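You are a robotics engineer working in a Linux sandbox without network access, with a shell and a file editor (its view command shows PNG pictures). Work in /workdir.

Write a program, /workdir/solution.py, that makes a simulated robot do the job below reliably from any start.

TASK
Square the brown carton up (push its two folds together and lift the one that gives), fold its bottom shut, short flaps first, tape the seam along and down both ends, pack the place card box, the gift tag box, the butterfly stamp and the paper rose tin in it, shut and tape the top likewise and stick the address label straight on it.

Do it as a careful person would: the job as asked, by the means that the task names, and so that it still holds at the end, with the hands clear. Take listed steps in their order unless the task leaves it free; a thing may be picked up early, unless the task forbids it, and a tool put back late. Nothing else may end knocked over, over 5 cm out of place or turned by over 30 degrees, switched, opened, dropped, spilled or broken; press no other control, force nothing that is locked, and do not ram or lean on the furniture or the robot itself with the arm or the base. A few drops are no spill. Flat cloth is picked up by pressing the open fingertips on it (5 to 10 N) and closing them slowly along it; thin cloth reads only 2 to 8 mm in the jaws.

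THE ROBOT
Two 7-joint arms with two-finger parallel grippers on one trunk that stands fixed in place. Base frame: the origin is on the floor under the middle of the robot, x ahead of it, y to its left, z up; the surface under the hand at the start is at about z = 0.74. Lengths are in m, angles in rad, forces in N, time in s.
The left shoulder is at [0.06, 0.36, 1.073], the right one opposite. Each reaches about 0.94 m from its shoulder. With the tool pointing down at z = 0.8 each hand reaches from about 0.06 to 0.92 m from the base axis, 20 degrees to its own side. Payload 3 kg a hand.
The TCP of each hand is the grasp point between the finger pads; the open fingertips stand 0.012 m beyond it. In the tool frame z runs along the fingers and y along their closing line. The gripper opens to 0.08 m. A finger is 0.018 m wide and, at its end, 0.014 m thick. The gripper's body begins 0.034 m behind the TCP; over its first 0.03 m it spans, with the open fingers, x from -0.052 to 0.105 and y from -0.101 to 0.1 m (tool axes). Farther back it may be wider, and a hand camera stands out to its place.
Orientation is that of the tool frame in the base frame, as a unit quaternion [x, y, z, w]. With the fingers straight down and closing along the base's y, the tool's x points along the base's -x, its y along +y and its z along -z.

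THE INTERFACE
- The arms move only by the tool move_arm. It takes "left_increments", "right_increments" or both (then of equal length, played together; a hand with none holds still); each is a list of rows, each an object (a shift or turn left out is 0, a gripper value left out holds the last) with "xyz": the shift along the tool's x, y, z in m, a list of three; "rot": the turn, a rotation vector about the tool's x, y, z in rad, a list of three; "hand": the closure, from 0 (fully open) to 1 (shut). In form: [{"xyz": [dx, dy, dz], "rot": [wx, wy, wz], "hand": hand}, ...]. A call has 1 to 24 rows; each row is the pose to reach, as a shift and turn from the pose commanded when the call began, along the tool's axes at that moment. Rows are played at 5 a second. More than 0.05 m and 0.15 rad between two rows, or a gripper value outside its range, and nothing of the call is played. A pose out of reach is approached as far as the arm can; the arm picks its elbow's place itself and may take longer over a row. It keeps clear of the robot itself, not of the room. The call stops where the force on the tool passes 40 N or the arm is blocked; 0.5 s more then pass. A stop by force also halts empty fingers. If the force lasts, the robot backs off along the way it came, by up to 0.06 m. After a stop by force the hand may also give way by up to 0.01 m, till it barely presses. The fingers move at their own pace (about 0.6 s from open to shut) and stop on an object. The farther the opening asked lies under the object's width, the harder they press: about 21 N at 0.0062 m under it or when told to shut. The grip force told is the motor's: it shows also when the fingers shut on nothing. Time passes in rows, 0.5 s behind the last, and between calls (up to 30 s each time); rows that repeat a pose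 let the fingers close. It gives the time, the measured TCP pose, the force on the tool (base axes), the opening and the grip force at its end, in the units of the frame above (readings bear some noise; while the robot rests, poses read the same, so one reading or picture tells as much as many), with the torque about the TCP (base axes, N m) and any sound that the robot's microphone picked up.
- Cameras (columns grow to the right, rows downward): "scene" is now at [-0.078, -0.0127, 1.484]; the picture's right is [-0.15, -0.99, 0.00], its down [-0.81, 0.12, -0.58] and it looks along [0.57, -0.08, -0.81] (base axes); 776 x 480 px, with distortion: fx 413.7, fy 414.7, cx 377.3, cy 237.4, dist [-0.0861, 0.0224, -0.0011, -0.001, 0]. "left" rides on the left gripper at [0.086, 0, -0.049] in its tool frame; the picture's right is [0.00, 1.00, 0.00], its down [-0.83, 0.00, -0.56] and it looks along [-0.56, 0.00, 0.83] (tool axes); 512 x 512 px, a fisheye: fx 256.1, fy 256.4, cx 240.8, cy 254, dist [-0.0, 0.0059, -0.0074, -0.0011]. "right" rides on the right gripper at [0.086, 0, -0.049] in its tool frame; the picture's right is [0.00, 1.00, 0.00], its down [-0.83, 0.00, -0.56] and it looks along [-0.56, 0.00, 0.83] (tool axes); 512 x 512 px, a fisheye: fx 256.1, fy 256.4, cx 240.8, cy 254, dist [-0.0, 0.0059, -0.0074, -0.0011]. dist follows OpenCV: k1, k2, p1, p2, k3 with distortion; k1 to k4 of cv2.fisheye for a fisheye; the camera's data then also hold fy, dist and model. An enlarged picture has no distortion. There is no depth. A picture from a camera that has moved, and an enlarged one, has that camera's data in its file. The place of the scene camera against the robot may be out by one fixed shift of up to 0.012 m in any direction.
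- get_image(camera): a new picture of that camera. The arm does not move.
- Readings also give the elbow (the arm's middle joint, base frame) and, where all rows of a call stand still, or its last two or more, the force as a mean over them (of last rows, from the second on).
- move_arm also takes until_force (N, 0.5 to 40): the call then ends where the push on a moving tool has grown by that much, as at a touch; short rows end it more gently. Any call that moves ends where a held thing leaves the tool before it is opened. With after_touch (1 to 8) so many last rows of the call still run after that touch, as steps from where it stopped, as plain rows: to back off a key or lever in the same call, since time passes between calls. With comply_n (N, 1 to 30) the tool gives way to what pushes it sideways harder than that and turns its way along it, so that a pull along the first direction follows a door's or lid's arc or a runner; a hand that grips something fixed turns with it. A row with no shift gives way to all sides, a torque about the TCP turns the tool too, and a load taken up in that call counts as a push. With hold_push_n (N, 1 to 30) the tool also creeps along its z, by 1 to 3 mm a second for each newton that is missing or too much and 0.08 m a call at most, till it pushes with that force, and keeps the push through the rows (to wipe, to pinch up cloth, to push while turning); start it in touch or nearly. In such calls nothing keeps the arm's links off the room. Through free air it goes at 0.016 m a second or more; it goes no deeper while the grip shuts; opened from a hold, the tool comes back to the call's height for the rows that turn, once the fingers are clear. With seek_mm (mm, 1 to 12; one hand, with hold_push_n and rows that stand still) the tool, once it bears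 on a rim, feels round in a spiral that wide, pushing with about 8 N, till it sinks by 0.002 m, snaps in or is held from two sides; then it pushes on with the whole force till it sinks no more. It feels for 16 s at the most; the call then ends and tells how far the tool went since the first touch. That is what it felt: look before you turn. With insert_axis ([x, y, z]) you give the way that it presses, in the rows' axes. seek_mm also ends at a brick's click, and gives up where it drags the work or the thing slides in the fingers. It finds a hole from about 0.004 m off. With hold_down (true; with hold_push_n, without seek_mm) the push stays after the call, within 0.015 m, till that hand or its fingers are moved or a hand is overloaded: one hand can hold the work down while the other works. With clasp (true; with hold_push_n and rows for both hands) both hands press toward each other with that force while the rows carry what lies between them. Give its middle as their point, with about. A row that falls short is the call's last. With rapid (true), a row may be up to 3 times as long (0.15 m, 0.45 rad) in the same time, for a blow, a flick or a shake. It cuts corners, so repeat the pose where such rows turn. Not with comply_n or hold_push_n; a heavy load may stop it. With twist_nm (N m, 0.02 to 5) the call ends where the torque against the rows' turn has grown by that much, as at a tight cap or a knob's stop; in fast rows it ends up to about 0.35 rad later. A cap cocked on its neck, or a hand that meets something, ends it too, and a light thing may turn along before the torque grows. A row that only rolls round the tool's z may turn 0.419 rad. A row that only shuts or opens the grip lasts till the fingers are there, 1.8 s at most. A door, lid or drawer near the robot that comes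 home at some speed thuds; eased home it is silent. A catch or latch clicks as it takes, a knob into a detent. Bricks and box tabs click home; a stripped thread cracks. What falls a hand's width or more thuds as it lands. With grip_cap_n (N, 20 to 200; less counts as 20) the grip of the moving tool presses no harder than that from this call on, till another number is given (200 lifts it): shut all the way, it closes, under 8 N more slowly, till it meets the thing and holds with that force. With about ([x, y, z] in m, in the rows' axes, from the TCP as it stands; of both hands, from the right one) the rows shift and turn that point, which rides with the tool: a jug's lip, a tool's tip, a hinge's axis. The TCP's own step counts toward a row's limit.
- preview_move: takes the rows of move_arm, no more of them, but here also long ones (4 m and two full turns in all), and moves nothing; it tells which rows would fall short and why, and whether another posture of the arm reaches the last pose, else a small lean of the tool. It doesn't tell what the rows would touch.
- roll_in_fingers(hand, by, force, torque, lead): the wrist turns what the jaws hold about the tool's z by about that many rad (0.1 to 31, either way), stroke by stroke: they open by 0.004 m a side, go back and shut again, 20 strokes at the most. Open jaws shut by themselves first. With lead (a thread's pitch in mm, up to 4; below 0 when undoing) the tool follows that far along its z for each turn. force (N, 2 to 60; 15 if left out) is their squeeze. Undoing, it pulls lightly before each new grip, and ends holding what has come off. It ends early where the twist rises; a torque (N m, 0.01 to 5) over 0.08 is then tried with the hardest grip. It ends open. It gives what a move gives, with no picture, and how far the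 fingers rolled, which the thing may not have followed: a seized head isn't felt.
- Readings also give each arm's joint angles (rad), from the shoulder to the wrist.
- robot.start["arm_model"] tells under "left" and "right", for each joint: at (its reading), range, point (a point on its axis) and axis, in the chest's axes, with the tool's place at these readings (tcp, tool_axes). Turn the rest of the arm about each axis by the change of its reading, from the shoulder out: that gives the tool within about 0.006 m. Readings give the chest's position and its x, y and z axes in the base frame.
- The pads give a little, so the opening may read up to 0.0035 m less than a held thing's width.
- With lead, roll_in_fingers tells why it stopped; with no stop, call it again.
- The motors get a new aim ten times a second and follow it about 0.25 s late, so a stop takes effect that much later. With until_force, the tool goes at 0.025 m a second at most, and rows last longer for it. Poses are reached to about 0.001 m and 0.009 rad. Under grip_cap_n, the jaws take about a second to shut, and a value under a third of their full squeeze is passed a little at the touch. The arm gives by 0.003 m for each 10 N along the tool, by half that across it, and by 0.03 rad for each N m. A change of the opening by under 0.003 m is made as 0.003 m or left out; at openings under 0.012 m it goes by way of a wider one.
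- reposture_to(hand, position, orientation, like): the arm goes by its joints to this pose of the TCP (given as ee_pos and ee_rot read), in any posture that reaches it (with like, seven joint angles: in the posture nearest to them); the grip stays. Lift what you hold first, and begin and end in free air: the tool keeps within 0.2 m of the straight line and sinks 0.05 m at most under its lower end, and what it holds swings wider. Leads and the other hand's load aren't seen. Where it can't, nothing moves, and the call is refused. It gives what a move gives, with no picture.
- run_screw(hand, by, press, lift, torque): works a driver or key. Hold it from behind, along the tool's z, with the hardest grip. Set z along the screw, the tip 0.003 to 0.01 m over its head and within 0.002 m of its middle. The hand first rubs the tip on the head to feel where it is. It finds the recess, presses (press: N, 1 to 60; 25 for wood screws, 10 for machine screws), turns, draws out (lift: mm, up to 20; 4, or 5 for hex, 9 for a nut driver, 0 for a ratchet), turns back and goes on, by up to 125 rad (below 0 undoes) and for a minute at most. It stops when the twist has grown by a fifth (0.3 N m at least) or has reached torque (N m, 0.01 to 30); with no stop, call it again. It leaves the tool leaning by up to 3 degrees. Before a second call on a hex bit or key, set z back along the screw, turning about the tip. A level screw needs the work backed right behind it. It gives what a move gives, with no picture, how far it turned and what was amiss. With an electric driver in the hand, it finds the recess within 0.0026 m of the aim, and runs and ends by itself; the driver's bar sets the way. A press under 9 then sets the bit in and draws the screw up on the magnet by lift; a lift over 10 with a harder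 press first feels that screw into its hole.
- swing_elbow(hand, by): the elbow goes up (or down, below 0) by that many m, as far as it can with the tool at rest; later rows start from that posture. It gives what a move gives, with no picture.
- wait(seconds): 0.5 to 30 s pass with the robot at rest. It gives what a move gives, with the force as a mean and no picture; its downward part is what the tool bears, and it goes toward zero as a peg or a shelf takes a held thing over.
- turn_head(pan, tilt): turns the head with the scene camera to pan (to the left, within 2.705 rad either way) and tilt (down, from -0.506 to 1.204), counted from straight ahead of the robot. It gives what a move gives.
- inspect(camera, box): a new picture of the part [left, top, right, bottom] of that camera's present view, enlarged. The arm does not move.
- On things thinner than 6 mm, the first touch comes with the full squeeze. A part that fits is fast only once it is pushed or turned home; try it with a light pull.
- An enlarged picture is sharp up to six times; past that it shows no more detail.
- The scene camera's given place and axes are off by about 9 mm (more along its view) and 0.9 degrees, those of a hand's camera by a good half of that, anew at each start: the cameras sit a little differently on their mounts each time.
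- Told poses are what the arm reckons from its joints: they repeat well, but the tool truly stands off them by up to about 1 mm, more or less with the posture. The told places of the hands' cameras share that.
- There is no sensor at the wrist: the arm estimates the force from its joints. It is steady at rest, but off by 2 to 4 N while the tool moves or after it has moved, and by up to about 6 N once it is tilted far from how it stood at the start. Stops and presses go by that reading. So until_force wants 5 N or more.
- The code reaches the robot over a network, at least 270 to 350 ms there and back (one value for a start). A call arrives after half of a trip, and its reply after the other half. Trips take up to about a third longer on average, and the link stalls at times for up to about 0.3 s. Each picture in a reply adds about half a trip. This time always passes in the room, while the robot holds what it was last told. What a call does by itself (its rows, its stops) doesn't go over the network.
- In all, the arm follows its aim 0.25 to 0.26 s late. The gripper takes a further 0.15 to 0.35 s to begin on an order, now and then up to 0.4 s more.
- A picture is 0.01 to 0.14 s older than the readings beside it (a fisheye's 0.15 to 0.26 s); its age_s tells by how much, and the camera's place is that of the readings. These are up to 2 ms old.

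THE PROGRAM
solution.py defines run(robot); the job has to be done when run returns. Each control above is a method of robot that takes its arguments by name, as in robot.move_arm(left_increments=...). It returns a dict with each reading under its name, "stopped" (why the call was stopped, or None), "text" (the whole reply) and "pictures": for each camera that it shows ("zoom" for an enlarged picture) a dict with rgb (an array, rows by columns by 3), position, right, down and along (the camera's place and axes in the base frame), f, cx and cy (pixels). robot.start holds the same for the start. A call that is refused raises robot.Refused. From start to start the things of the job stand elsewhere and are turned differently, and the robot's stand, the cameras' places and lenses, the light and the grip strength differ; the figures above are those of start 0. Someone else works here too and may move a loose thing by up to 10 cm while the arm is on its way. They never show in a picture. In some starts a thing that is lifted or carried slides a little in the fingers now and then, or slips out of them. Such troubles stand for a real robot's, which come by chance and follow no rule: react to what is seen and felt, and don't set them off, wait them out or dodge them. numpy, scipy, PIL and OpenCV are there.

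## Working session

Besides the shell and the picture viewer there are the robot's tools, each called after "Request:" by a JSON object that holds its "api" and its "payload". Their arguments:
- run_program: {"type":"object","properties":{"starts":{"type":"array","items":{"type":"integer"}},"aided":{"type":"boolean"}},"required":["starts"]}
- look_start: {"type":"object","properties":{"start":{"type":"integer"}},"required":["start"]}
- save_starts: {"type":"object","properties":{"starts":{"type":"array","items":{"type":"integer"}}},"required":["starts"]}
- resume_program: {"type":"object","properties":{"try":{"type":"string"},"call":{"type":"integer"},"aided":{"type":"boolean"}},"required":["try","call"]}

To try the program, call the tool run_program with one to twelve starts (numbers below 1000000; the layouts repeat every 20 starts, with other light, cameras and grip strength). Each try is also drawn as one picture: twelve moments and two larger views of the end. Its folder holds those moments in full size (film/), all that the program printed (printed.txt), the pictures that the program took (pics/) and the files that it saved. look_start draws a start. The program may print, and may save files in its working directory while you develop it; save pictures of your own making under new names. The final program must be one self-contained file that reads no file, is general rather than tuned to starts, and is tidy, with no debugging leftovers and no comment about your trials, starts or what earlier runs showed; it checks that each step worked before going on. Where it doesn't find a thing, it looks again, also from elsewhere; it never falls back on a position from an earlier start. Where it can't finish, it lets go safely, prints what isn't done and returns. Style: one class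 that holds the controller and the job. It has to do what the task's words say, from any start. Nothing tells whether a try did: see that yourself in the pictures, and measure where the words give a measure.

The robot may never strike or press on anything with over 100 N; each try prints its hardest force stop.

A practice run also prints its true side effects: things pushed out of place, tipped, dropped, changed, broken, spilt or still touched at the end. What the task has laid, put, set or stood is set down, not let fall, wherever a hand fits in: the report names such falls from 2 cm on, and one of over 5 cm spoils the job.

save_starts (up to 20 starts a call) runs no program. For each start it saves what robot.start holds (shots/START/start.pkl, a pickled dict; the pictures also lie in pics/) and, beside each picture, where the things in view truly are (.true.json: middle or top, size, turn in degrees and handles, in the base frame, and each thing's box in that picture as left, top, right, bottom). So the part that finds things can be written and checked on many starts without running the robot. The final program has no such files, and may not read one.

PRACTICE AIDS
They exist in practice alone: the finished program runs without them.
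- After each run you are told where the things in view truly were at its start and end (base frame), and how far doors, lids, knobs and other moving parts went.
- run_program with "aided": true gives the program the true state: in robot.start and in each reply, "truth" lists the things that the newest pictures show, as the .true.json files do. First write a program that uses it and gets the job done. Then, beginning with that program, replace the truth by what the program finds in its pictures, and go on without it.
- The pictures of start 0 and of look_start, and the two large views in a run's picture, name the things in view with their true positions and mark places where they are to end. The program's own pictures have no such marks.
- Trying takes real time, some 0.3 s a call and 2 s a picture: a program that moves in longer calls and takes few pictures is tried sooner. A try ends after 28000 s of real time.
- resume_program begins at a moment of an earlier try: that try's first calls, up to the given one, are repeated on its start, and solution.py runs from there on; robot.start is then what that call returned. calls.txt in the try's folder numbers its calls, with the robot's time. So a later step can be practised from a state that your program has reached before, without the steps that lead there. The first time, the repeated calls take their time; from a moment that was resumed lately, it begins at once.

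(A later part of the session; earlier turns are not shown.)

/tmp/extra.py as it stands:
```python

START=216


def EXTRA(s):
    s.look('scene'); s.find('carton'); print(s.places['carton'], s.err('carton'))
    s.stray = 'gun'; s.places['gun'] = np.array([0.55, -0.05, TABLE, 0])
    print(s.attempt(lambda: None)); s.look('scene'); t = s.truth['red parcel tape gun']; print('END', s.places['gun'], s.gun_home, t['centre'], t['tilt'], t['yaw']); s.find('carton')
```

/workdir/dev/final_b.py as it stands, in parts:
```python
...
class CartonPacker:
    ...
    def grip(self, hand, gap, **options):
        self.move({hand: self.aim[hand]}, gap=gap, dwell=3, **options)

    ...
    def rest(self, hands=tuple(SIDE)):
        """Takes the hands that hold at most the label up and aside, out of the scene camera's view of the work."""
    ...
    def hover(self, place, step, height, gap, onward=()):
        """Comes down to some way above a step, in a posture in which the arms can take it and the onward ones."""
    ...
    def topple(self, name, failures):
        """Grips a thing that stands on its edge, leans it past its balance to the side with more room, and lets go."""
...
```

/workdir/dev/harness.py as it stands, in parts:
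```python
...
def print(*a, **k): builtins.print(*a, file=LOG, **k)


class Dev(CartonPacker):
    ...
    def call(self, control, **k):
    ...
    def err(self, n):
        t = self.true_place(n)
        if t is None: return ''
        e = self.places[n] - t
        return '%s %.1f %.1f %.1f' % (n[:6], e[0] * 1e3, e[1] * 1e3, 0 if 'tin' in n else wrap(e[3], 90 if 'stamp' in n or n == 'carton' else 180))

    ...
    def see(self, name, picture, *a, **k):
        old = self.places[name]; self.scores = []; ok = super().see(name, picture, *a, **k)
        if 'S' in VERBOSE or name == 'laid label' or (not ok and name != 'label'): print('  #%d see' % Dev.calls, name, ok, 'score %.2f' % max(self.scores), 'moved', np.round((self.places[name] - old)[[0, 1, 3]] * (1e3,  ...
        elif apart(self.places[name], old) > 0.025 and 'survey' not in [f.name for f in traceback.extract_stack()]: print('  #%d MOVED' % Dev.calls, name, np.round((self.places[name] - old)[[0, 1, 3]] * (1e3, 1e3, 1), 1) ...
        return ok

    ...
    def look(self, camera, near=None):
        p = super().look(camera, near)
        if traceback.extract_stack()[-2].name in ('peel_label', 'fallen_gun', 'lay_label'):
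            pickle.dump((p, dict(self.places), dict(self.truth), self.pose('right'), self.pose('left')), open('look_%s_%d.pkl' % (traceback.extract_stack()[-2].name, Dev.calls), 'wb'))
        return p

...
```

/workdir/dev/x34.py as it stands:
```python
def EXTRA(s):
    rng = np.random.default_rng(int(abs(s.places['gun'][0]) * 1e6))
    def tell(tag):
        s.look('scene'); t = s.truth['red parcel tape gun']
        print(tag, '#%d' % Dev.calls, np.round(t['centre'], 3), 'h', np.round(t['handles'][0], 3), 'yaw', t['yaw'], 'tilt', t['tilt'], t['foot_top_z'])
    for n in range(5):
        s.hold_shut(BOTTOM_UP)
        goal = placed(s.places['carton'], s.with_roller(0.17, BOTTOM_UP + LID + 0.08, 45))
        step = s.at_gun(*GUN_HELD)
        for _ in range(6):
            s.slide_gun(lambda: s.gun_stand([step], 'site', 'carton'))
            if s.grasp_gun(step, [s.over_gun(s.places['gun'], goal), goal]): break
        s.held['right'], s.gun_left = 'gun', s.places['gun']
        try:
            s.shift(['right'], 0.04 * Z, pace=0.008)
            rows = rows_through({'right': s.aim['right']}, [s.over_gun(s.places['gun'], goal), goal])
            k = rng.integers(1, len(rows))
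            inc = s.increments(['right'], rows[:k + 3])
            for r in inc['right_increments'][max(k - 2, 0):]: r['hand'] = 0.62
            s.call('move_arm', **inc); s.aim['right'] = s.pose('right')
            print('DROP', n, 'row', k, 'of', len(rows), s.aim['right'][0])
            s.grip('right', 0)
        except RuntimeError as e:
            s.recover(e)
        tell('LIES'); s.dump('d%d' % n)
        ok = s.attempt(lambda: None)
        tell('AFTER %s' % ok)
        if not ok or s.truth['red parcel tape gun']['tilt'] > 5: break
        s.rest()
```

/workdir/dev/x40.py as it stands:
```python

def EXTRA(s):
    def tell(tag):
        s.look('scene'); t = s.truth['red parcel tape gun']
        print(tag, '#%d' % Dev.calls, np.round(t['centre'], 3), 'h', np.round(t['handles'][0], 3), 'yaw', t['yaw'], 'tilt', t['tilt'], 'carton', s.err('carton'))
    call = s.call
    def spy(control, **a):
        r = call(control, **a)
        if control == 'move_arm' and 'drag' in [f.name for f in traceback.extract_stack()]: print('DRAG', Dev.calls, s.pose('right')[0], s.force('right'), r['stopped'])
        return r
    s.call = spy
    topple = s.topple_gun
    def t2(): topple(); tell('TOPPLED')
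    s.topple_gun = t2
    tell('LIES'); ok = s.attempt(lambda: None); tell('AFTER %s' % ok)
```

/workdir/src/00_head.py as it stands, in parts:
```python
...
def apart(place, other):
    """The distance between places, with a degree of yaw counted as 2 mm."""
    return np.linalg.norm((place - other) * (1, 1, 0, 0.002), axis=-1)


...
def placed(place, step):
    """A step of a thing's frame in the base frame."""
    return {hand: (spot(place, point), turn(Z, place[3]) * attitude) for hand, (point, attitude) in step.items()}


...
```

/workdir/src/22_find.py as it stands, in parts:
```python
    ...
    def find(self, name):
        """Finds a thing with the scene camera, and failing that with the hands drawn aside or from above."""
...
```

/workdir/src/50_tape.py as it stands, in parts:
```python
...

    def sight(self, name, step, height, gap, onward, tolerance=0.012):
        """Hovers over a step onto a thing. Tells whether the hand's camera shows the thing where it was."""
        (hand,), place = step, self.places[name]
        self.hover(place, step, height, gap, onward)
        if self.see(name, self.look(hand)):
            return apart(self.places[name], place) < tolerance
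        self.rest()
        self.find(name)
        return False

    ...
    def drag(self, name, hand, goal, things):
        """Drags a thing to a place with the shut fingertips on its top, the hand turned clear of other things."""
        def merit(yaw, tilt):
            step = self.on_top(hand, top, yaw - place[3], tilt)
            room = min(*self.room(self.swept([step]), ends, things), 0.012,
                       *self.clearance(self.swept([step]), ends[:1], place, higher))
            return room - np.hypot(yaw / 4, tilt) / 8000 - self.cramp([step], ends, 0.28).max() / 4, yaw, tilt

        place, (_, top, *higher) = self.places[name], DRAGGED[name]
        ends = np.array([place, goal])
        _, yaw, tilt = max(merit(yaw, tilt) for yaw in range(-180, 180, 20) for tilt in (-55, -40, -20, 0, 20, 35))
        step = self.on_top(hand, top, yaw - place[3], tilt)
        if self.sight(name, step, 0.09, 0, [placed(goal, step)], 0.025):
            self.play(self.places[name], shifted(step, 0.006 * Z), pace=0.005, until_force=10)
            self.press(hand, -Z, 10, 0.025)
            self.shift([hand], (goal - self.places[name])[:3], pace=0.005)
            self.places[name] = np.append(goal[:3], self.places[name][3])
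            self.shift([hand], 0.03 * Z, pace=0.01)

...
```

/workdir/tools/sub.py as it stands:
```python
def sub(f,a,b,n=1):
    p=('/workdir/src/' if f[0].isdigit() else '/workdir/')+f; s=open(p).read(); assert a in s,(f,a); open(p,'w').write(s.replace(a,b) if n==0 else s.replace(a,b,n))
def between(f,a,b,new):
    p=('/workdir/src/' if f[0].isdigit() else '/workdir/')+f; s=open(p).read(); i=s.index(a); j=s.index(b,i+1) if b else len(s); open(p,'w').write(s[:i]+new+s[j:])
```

```bash
cd /workdir; cut -c1-200 runs/116_*/log.txt | head -60
```

```text
LIES #126 [ 0.457 -0.11   0.808] h [ 0.367 -0.142  0.809] yaw 9.0 tilt 1 carton carton -1.2 0.1 -0.4
DRAG 130 [0.389 0.079 0.948] [-0.4 -0.3  0.7] None
  #131 see tipped gun False score 0.34 moved [0. 0. 0.] err tipped -0.4 0.4 -0.8
DRAG 132 [ 0.391 -0.147  1.08 ] [-1.1 -3.5  0.5] None
DRAG 134 [ 0.6   -0.399  1.08 ] [ 0.9 -2.5  0.8] None
TOPPLED #138 [0.375 0.103 0.789] h [0.32  0.179 0.772] yaw -54.0 tilt 90 carton carton -1.2 0.1 -0.4
DRAG 142 [0.39  0.08  0.949] [-0.7 -0.8  0.1] None
  #143 see tipped gun False score 0.33 moved [0. 0. 0.] err tipped -0.1 0.4 -0.7
DRAG 144 [ 0.391 -0.148  1.08 ] [-1.7 -1.6  0. ] None
DRAG 146 [ 0.6  -0.4   1.08] [ 0.9 -1.7 -1.3] None
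TOPPLED #150 [0.375 0.103 0.789] h [0.32  0.179 0.772] yaw -54.0 tilt 90 carton carton -1.2 0.1 -0.4
DRAG 154 [0.391 0.078 0.948] [-0.4 -2.9 -0.5] None
  #155 see tipped gun False score 0.32 moved [0. 0. 0.] err tipped -0.1 0.4 -0.7
DRAG 156 [ 0.391 -0.148  1.08 ] [-0.5 -2.8  0.9] None
DRAG 158 [ 0.6   -0.4    1.081] [ 0.8 -1.5 -0.1] None
TOPPLED #162 [0.375 0.103 0.789] h [0.32  0.179 0.772] yaw -54.0 tilt 90 carton carton -1.2 0.1 -0.4
DRAG 166 [0.389 0.08  0.948] [ 0.2 -1.5 -0.3] None
  #167 see tipped gun False score 0.35 moved [0. 0. 0.] err tipped -0.4 0.4 -0.8
DRAG 168 [ 0.39  -0.148  1.079] [-1.2 -2.   0.8] None
DRAG 170 [ 0.6  -0.4   1.08] [ 1.8 -2.6 -1.5] None
TOPPLED #174 [0.375 0.103 0.789] h [0.32  0.179 0.772] yaw -54.0 tilt 90 carton carton -1.2 0.1 -0.4
TROUBLE at call 174 t 383 ['find_stray:712', 'fallen_gun:707']
TROUBLE left [0.6  0.4  1.08] [ 0.4  0.  -3.3] [-1.58  0.56  1.7   2.04 -0.59  1.24  0.34]
TROUBLE right [ 0.6  -0.4   1.08] [ 1.8 -2.7 -1.5] [-1.58  0.57  1.7   2.04 -0.6   1.25  0.35]
Trouble: the gun does not lie flat.
DRAG 183 [0.392 0.079 0.948] [-1.4 -1.9  0.5] None
  #184 see tipped gun False score 0.33 moved [0. 0. 0.] err tipped -0.1 0.4 -0.7
DRAG 185 [ 0.391 -0.148  1.08 ] [-0.2 -1.6  1. ] None
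DRAG 187 [ 0.6   -0.399  1.079] [ 0.3 -2.1 -0.1] None
TOPPLED #191 [0.375 0.103 0.789] h [0.32  0.179 0.772] yaw -54.0 tilt 90 carton carton -1.2 0.1 -0.4
DRAG 195 [0.39  0.08  0.948] [-0.1 -1.7  0.2] None
  #196 see tipped gun False score 0.33 moved [0. 0. 0.] err tipped -0.2 0.4 -0.8
DRAG 197 [ 0.391 -0.148  1.08 ] [ 1.2 -0.6 -0.3] None
DRAG 199 [ 0.6  -0.4   1.08] [-0.6 -1.8  1.3] None
TOPPLED #203 [0.375 0.103 0.789] h [0.32  0.179 0.772] yaw -54.0 tilt 90 carton carton -1.2 0.1 -0.4
DRAG 207 [0.391 0.079 0.949] [-0.7 -2.3  0.6] None
  #208 see tipped gun False score 0.32 moved [0. 0. 0.] err tipped -0.1 0.4 -0.7
DRAG 209 [ 0.391 -0.148  1.08 ] [-1.9 -1.5  0.3] None
DRAG 211 [ 0.6  -0.4   1.08] [ 1.8 -1.1  0.2] None
TOPPLED #215 [0.375 0.103 0.789] h [0.32  0.179 0.772] yaw -54.0 tilt 90 carton carton -1.2 0.1 -0.4
DRAG 219 [0.39  0.079 0.949] [-0.6 -0.8 -0.5] None
  #220 see tipped gun False score 0.33 moved [0. 0. 0.] err tipped -0.4 0.4 -0.8
DRAG 221 [ 0.391 -0.148  1.081] [-1.4  0.2  0.7] None
DRAG 223 [ 0.6   -0.4    1.079] [ 0.9 -0.6 -0.2] None
TOPPLED #227 [0.375 0.103 0.789] h [0.32  0.179 0.772] yaw -54.0 tilt 90 carton carton -1.2 0.1 -0.4
TROUBLE at call 227 t 477 ['find_stray:712', 'fallen_gun:707']
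TROUBLE left [0.6  0.4  1.08] [ 0.8 -0.3 -0.6] [-1.58  0.56  1.7   2.04 -0.6   1.25  0.35]
TROUBLE right [ 0.6   -0.4    1.079] [ 0.8 -0.7 -0.2] [-1.58  0.57  1.7   2.04 -0.6   1.25  0.35]
Trouble: the gun does not lie flat.
DRAG 236 [0.39  0.08  0.949] [-1.3 -2.  -1.6] None
  #237 see tipped gun False score 0.35 moved [0. 0. 0.] err tipped -0.9 0.8 -0.8
DRAG 238 [ 0.39  -0.148  1.08 ] [-0.5 -1.1  1.7] None
DRAG 240 [ 0.6  -0.4   1.08] [ 0.7 -2.  -0.2] None
TOPPLED #244 [0.375 0.103 0.789] h [0.32  0.179 0.772] yaw -54.0 tilt 90 carton carton -1.2 0.1 -0.4
DRAG 248 [0.391 0.078 0.948] [-1.  -3.1 -0.3] None
  #249 see tipped gun False score 0.32 moved [0. 0. 0.] err tipped -0.1 0.4 -0.7
DRAG 250 [ 0.391 -0.148  1.08 ] [ 0.5 -1.9 -0.3] None
DRAG 252 [ 0.6   -0.4    1.081] [ 1.  -2.2  0.3] None
TOPPLED #256 [0.375 0.103 0.789] h [0.32  0.179 0.772] yaw -54.0 tilt 90 carton carton -1.2 0.1 -0.4
DRAG 260 [0.392 0.077 0.948] [ 0.  -0.9  1.1] None
```

```bash
cd /workdir; f=$(ls runs/116_start252/pics/*_right.png | sed -n 2p); echo $f; python3 tools/mont.py /tmp/m.png 1 0.8 $f; python3 - <<'E'
exec(open('/workdir/tools/sub.py').read())
between('50_tape.py',"    def sight(self","        self.rest()\n        self.find(name)",'''    def sight(self, name, step, height, gap, onward, slack=1):
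        """Hovers over a step onto a thing. Tells whether the hand's camera shows the thing where it was.

        With more slack, less of it has to show and it may be farther off."""
        (hand,), place = step, self.places[name]
        self.hover(place, step, height, gap, onward)
        if self.see(name, self.look(hand), shown=1 / slack):
            return apart(self.places[name], place) < 0.012 * slack
''')
sub('50_tape.py',"[placed(goal, step)], 0.025)","[placed(goal, step)], slack=2)")
E
python3 tools/build.py 4 4 -r 112_start252 -s d0 -x dev/x40.py
```

```text
runs/116_start252/pics/176_right.png
resume 112_start252 call 125
```

View /tmp/m.png

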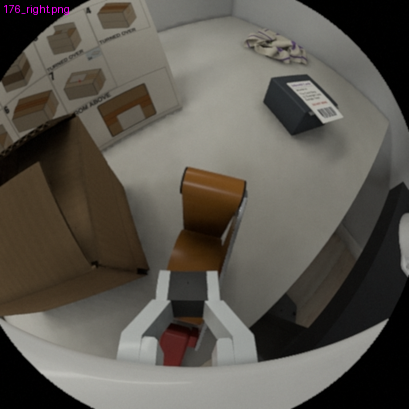

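Request:
{"api": "resume_program", "payload": {"try": "112_start252", "call": 125, "aided": true}}

```text
start 252: the program ran to its end; ended at 405 s after 47 calls; force stops 0; side effects: none; picture: runs/117_start252/film.png
truly, at the start (base frame, m): brown carton middle [0.487, 0.25, 0.742], turned -83.0 degrees; place card box middle [0.551, 0.504, 0.762], turned 99.0 degrees; brown carton inside top [0.443, 0.245, 0.818], turned -83.0 degrees; gift tag box middle [0.534, 0.597, 0.76], turned 99.0 degrees; butterfly stamp middle [0.681, 0.524, 0.759], turned 104.0 degrees; paper rose tin middle [0.667, 0.617, 0.762], turned 99.0 degrees; address label middle [0.476, -0.317, 0.815], turned -105.0 degrees; brown carton back wall middle [0.505, 0.101, 0.751], turned to 178.0 degrees (shut 90.0, open 0.0); brown carton back bottom flap middle [0.416, 0.091, 0.751], turned to 0.0 degrees (shut 90.0, open 0.0); brown carton back top flap middle [0.593, 0.111, 0.751], turned to 0.0 degrees (shut 90.0, open 0.0); red parcel tape gun middle [0.477, -0.132, 0.769], turned 10.0 degrees; brown carton front bottom flap middle [0.399, 0.24, 0.742], turned to 0.0 degrees (shut 90.0, open 0.0); brown carton left wall middle [0.483, 0.285, 0.748], turned to 2.0 degrees (shut 90.0, open 0.0); carton leaflet middle [0.776, 0.078, 0.873], turned -95.0 degrees; brown carton left bottom flap middle [0.399, 0.275, 0.748], turned to 0.0 degrees (shut 90.0, open 0.0); brown carton front top flap middle [0.576, 0.26, 0.742], turned to 0.0 degrees (shut 90.0, open 0.0)
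truly, at the end (base frame, m): brown carton middle [0.468, 0.225, 0.866], turned -105.0 degrees; place card box middle [0.551, 0.504, 0.762], turned 99.0 degrees; brown carton inside top [0.542, 0.205, 0.911], turned -105.0 degrees; gift tag box middle [0.534, 0.597, 0.76], turned 99.0 degrees; butterfly stamp middle [0.681, 0.524, 0.759], turned 104.0 degrees; paper rose tin middle [0.667, 0.617, 0.762], turned 99.0 degrees; address label middle [0.476, -0.317, 0.815], turned -105.0 degrees; brown carton left bottom flap middle [0.559, 0.273, 0.913], turned to 89.8 degrees (shut 90.0, open 0.0); brown carton left wall middle [0.57, 0.31, 0.866], turned to 87.4 degrees (shut 90.0, open 0.0); brown carton front bottom flap middle [0.498, 0.217, 0.94], turned to 53.3 degrees (shut 90.0, open 0.0); brown carton back bottom flap middle [0.585, 0.186, 0.94], turned to 53.3 degrees (shut 90.0, open 0.0); brown carton back wall middle [0.615, 0.178, 0.866], turned to 92.6 degrees (shut 90.0, open 0.0); brown carton left top flap middle [0.57, 0.309, 0.782], turned to 0.2 degrees (shut 90.0, open 0.0); label feeder middle [0.502, -0.323, 0.777], turned -105.0 degrees; brown carton right bottom flap middle [0.524, 0.13, 0.912], turned to 91.1 degrees (shut 90.0, open 0.0); order board middle [0.605, 0.56, 0.743], turned 99.0 degrees
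truly, parts that move: brown carton back wall turns from 90 (shut) to 0 (open) degrees: 178 at the start, 92.6 to 178 on the way, 92.6 at the end; brown carton back bottom flap turns from 90 (shut) to 0 (open) degrees: 0 at the start, 0 to 53.3 on the way, 53.3 at the end; brown carton back top flap turns from 90 (shut) to 0 (open) degrees: 0 at the start, 0 to 0 on the way, 0 at the end; brown carton front bottom flap turns from 90 (shut) to 0 (open) degrees: 0 at the start, 0 to 53.3 on the way, 53.3 at the end; brown carton left wall turns from 90 (shut) to 0 (open) degrees: 2 at the start, 2 to 87.4 on the way, 87.4 at the end; brown carton left bottom flap turns from 90 (shut) to 0 (open) degrees: 0 at the start, 0 to 89.8 on the way, 89.8 at the end; brown carton front top flap turns from 90 (shut) to 0 (open) degrees: 0 at the start, 0 to 0.6 on the way, 0.6 at the end; brown carton left top flap turns from 90 (shut) to 0 (open) degrees: 0.2 at the start, 0.2 to 0.2 on the way, 0.2 at the end
```

```bash
cd /workdir; cut -c1-200 runs/117_*/log.txt | head -30; python3 tools/build.py 4 4 -r 112_start256 -s d1 -x dev/x40.py
```

```text
LIES #126 [ 0.457 -0.11   0.808] h [ 0.367 -0.142  0.809] yaw 9.0 tilt 1 carton carton -1.2 0.1 -0.4
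DRAG 130 [0.391 0.079 0.948] [-0.1 -2.1 -0.2] None
  #131 MOVED tipped gun [ 32.  -50.   -0.4] err tipped 32.3 -50.1 -1.3 ['t2', 'topple_gun', 'drag', 'sight']
TOPPLED #135 [0.375 0.103 0.789] h [0.32  0.179 0.772] yaw -54.0 tilt 90 carton carton -1.2 0.1 -0.4
DRAG 139 [0.392 0.078 0.948] [-0.8 -1.6  1. ] None
DRAG 141 [0.39  0.079 0.864] [ 1.1 -0.9  1. ] None
DRAG 142 [0.39  0.079 0.861] [ 1.3 -1.3  0.6] None
DRAG 143 [0.39  0.079 0.861] [ 0.8 -2.8  5.6] None
DRAG 144 [0.391 0.08  0.861] [ 1.1 -3.  13.6] None
DRAG 145 [0.335 0.038 0.857] [-1.5 -2.1  2.3] None
DRAG 146 [0.335 0.038 0.886] [ 0.1 -2.1 -0.5] None
TOPPLED #150 [0.296 0.028 0.769] h [0.239 0.104 0.769] yaw -64.0 tilt 0 carton carton -1.2 0.1 -0.4
  #153 STRAIN sight right 9.00 -> 1.45 (best 1.43) [ 1.  -0.4  0.2  2.4  0.1  1.1 -0.9]
  #160 INHAND gun [ 51. -17. 130.  16.   1.  43.] tilt 39 gap 0.0219 retrieve_gun
  #161 INHAND gun [ 46. -17. 132.  14.   0.  44.] tilt 30 gap 0.0219 retrieve_gun
  #162 INHAND gun [ 40. -17. 134.  12.  -0.  45.] tilt 73 gap 0.0219 retrieve_gun
  #163 INHAND gun [ 26. -18. 138.   8.  -0.  46.] tilt 39 gap 0.0219 carry
  #165 INHAND gun [142. -18.   3.  49.  -1.   1.] tilt 0 gap 0.0219 put_gun_down
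AFTER True #172 [ 0.463 -0.108  0.769] h [ 0.373 -0.14   0.769] yaw 9.0 tilt 0 carton carton -1.2 0.1 -0.4
PEAK MB 135 cpu 16
resume 112_start256 call 172
```

Request:
{"api": "resume_program", "payload": {"try": "112_start256", "call": 172, "aided": true}}

```text
start 256: the program ran to its end; ended at 459 s after 23 calls; force stops 0; side effects: none; picture: runs/118_start256/film.png
truly, at the start (base frame, m): brown carton middle [0.51, 0.17, 0.742], turned -90.0 degrees; place card box middle [0.686, 0.567, 0.762], turned -45.0 degrees; brown carton inside top [0.465, 0.17, 0.818], turned -90.0 degrees; gift tag box middle [0.755, 0.503, 0.76], turned -45.0 degrees; butterfly stamp middle [0.593, 0.473, 0.759], turned -40.0 degrees; paper rose tin middle [0.66, 0.407, 0.762], turned -45.0 degrees; address label middle [0.544, -0.335, 0.815], turned -90.0 degrees; brown carton back wall middle [0.51, 0.02, 0.751], turned to 178.0 degrees (shut 90.0, open 0.0); brown carton back bottom flap middle [0.421, 0.02, 0.751], turned to 0.0 degrees (shut 90.0, open 0.0); brown carton back top flap middle [0.599, 0.02, 0.751], turned to 0.0 degrees (shut 90.0, open 0.0); red parcel tape gun middle [0.53, -0.19, 0.769], turned 0.0 degrees; brown carton front bottom flap middle [0.421, 0.17, 0.742], turned to 0.0 degrees (shut 90.0, open 0.0); brown carton front top flap middle [0.599, 0.17, 0.742], turned to 0.0 degrees (shut 90.0, open 0.0); brown carton left wall middle [0.51, 0.205, 0.748], turned to 2.0 degrees (shut 90.0, open 0.0); brown carton left bottom flap middle [0.425, 0.205, 0.748], turned to 0.0 degrees (shut 90.0, open 0.0); brown carton left top flap middle [0.595, 0.205, 0.748], turned to 0.0 degrees (shut 90.0, open 0.0)
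truly, at the end (base frame, m): brown carton middle [0.501, 0.195, 0.866], turned -109.0 degrees; place card box middle [0.686, 0.567, 0.762], turned -45.0 degrees; brown carton inside top [0.574, 0.169, 0.911], turned -109.0 degrees; gift tag box middle [0.755, 0.503, 0.76], turned -45.0 degrees; butterfly stamp middle [0.593, 0.473, 0.759], turned -40.0 degrees; paper rose tin middle [0.66, 0.407, 0.762], turned -45.0 degrees; address label middle [0.544, -0.335, 0.815], turned -90.0 degrees; brown carton left bottom flap middle [0.596, 0.236, 0.913], turned to 89.9 degrees (shut 90.0, open 0.0); brown carton left wall middle [0.61, 0.271, 0.866], turned to 87.4 degrees (shut 90.0, open 0.0); brown carton front bottom flap middle [0.53, 0.184, 0.94], turned to 53.2 degrees (shut 90.0, open 0.0); brown carton back bottom flap middle [0.615, 0.147, 0.94], turned to 53.2 degrees (shut 90.0, open 0.0); label feeder middle [0.57, -0.335, 0.777], turned -90.0 degrees; brown carton left top flap middle [0.61, 0.271, 0.782], turned to 0.0 degrees (shut 90.0, open 0.0); brown carton back wall middle [0.644, 0.137, 0.866], turned to 92.6 degrees (shut 90.0, open 0.0); brown carton right bottom flap middle [0.55, 0.096, 0.913], turned to 90.6 degrees (shut 90.0, open 0.0); order board middle [0.676, 0.49, 0.743], turned -45.0 degrees
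truly, parts that move: brown carton back wall turns from 90 (shut) to 0 (open) degrees: 178 at the start, 45.4 to 178 on the way, 92.6 at the end; brown carton back bottom flap turns from 90 (shut) to 0 (open) degrees: 0 at the start, 0 to 90.3 on the way, 53.2 at the end; brown carton back top flap turns from 90 (shut) to 0 (open) degrees: 0 at the start, -0.2 to 1.8 on the way, 0.5 at the end; brown carton front bottom flap turns from 90 (shut) to 0 (open) degrees: 0 at the start, 0 to 90.3 on the way, 53.2 at the end; brown carton front top flap turns from 90 (shut) to 0 (open) degrees: 0 at the start, 0 to 1.4 on the way, 1.2 at the end; brown carton left wall turns from 90 (shut) to 0 (open) degrees: 2 at the start, 2 to 134.6 on the way, 87.4 at the end; brown carton left bottom flap turns from 90 (shut) to 0 (open) degrees: 0 at the start, 0 to 165.9 on the way, 89.9 at the end; brown carton left top flap turns from 90 (shut) to 0 (open) degrees: 0 at the start, 0 to 0 on the way, 0 at the end
```

```bash
cd /workdir; cut -c1-200 runs/118_*/log.txt | head -30
```

```text
LIES #173 [ 0.513 -0.186  0.809] h [ 0.419 -0.195  0.808] yaw -5.0 tilt 0 carton carton -1.0 -1.7 -0.3
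  #183 INHAND gun [ 12.  17. 145.   6.   0.  51.] tilt 124 gap 0.0219 retrieve_gun
  #184 INHAND gun [-21.  17. 145.  -7.   0.  53.] tilt 121 gap 0.0219 retrieve_gun
  #186 INHAND gun [  2.  18. 147.   2.   1.  53.] tilt 51 gap 0.0220 carry
  #187 INHAND gun [-35.  17. 146. -11.  -1.  55.] tilt 37 gap 0.0219 put_gun_down
  #188 INHAND gun [-148.   18.  -49.  -60.   -0.  -13.] tilt 4 gap 0.0220 put_gun_down
AFTER True #195 [ 0.531 -0.188  0.769] h [ 0.436 -0.197  0.769] yaw -5.0 tilt 0 carton carton -5.0 -22.2 3.7
PEAK MB 135 cpu 7
```

```bash
cd /workdir; sed -e 's/k = rng.integers(1, len(rows))/k = rng.integers(len(rows) \/\/ 2, len(rows) - 1)/' -e 's/for n in range(5)/for n in range(4)/' dev/x34.py > dev/x41.py; python3 - <<'E'
s=open('/workdir/dev/x41.py').read()
s=s.replace("    for n in range(4):","""    fallen = s.fallen_gun; right = s.right_gun; topple = s.topple_gun
    def r2(name): print('RIGHT', name, s.places[name], s.err(name)); right(name)
    def t2(): print('TOPPLE', s.places['tipped gun']); topple()
    s.right_gun, s.topple_gun = r2, t2
    for n in range(4):""").replace("tell('LIES'); ","").replace("        except RuntimeError as e:","            s.call('wait', seconds=1); s.grip('right', 0)\n        except RuntimeError as e:")
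open('/workdir/dev/x41.py','w').write(s)
E
python3 tools/build.py 0 4 -x dev/x41.py
```

```text
(no output)
```

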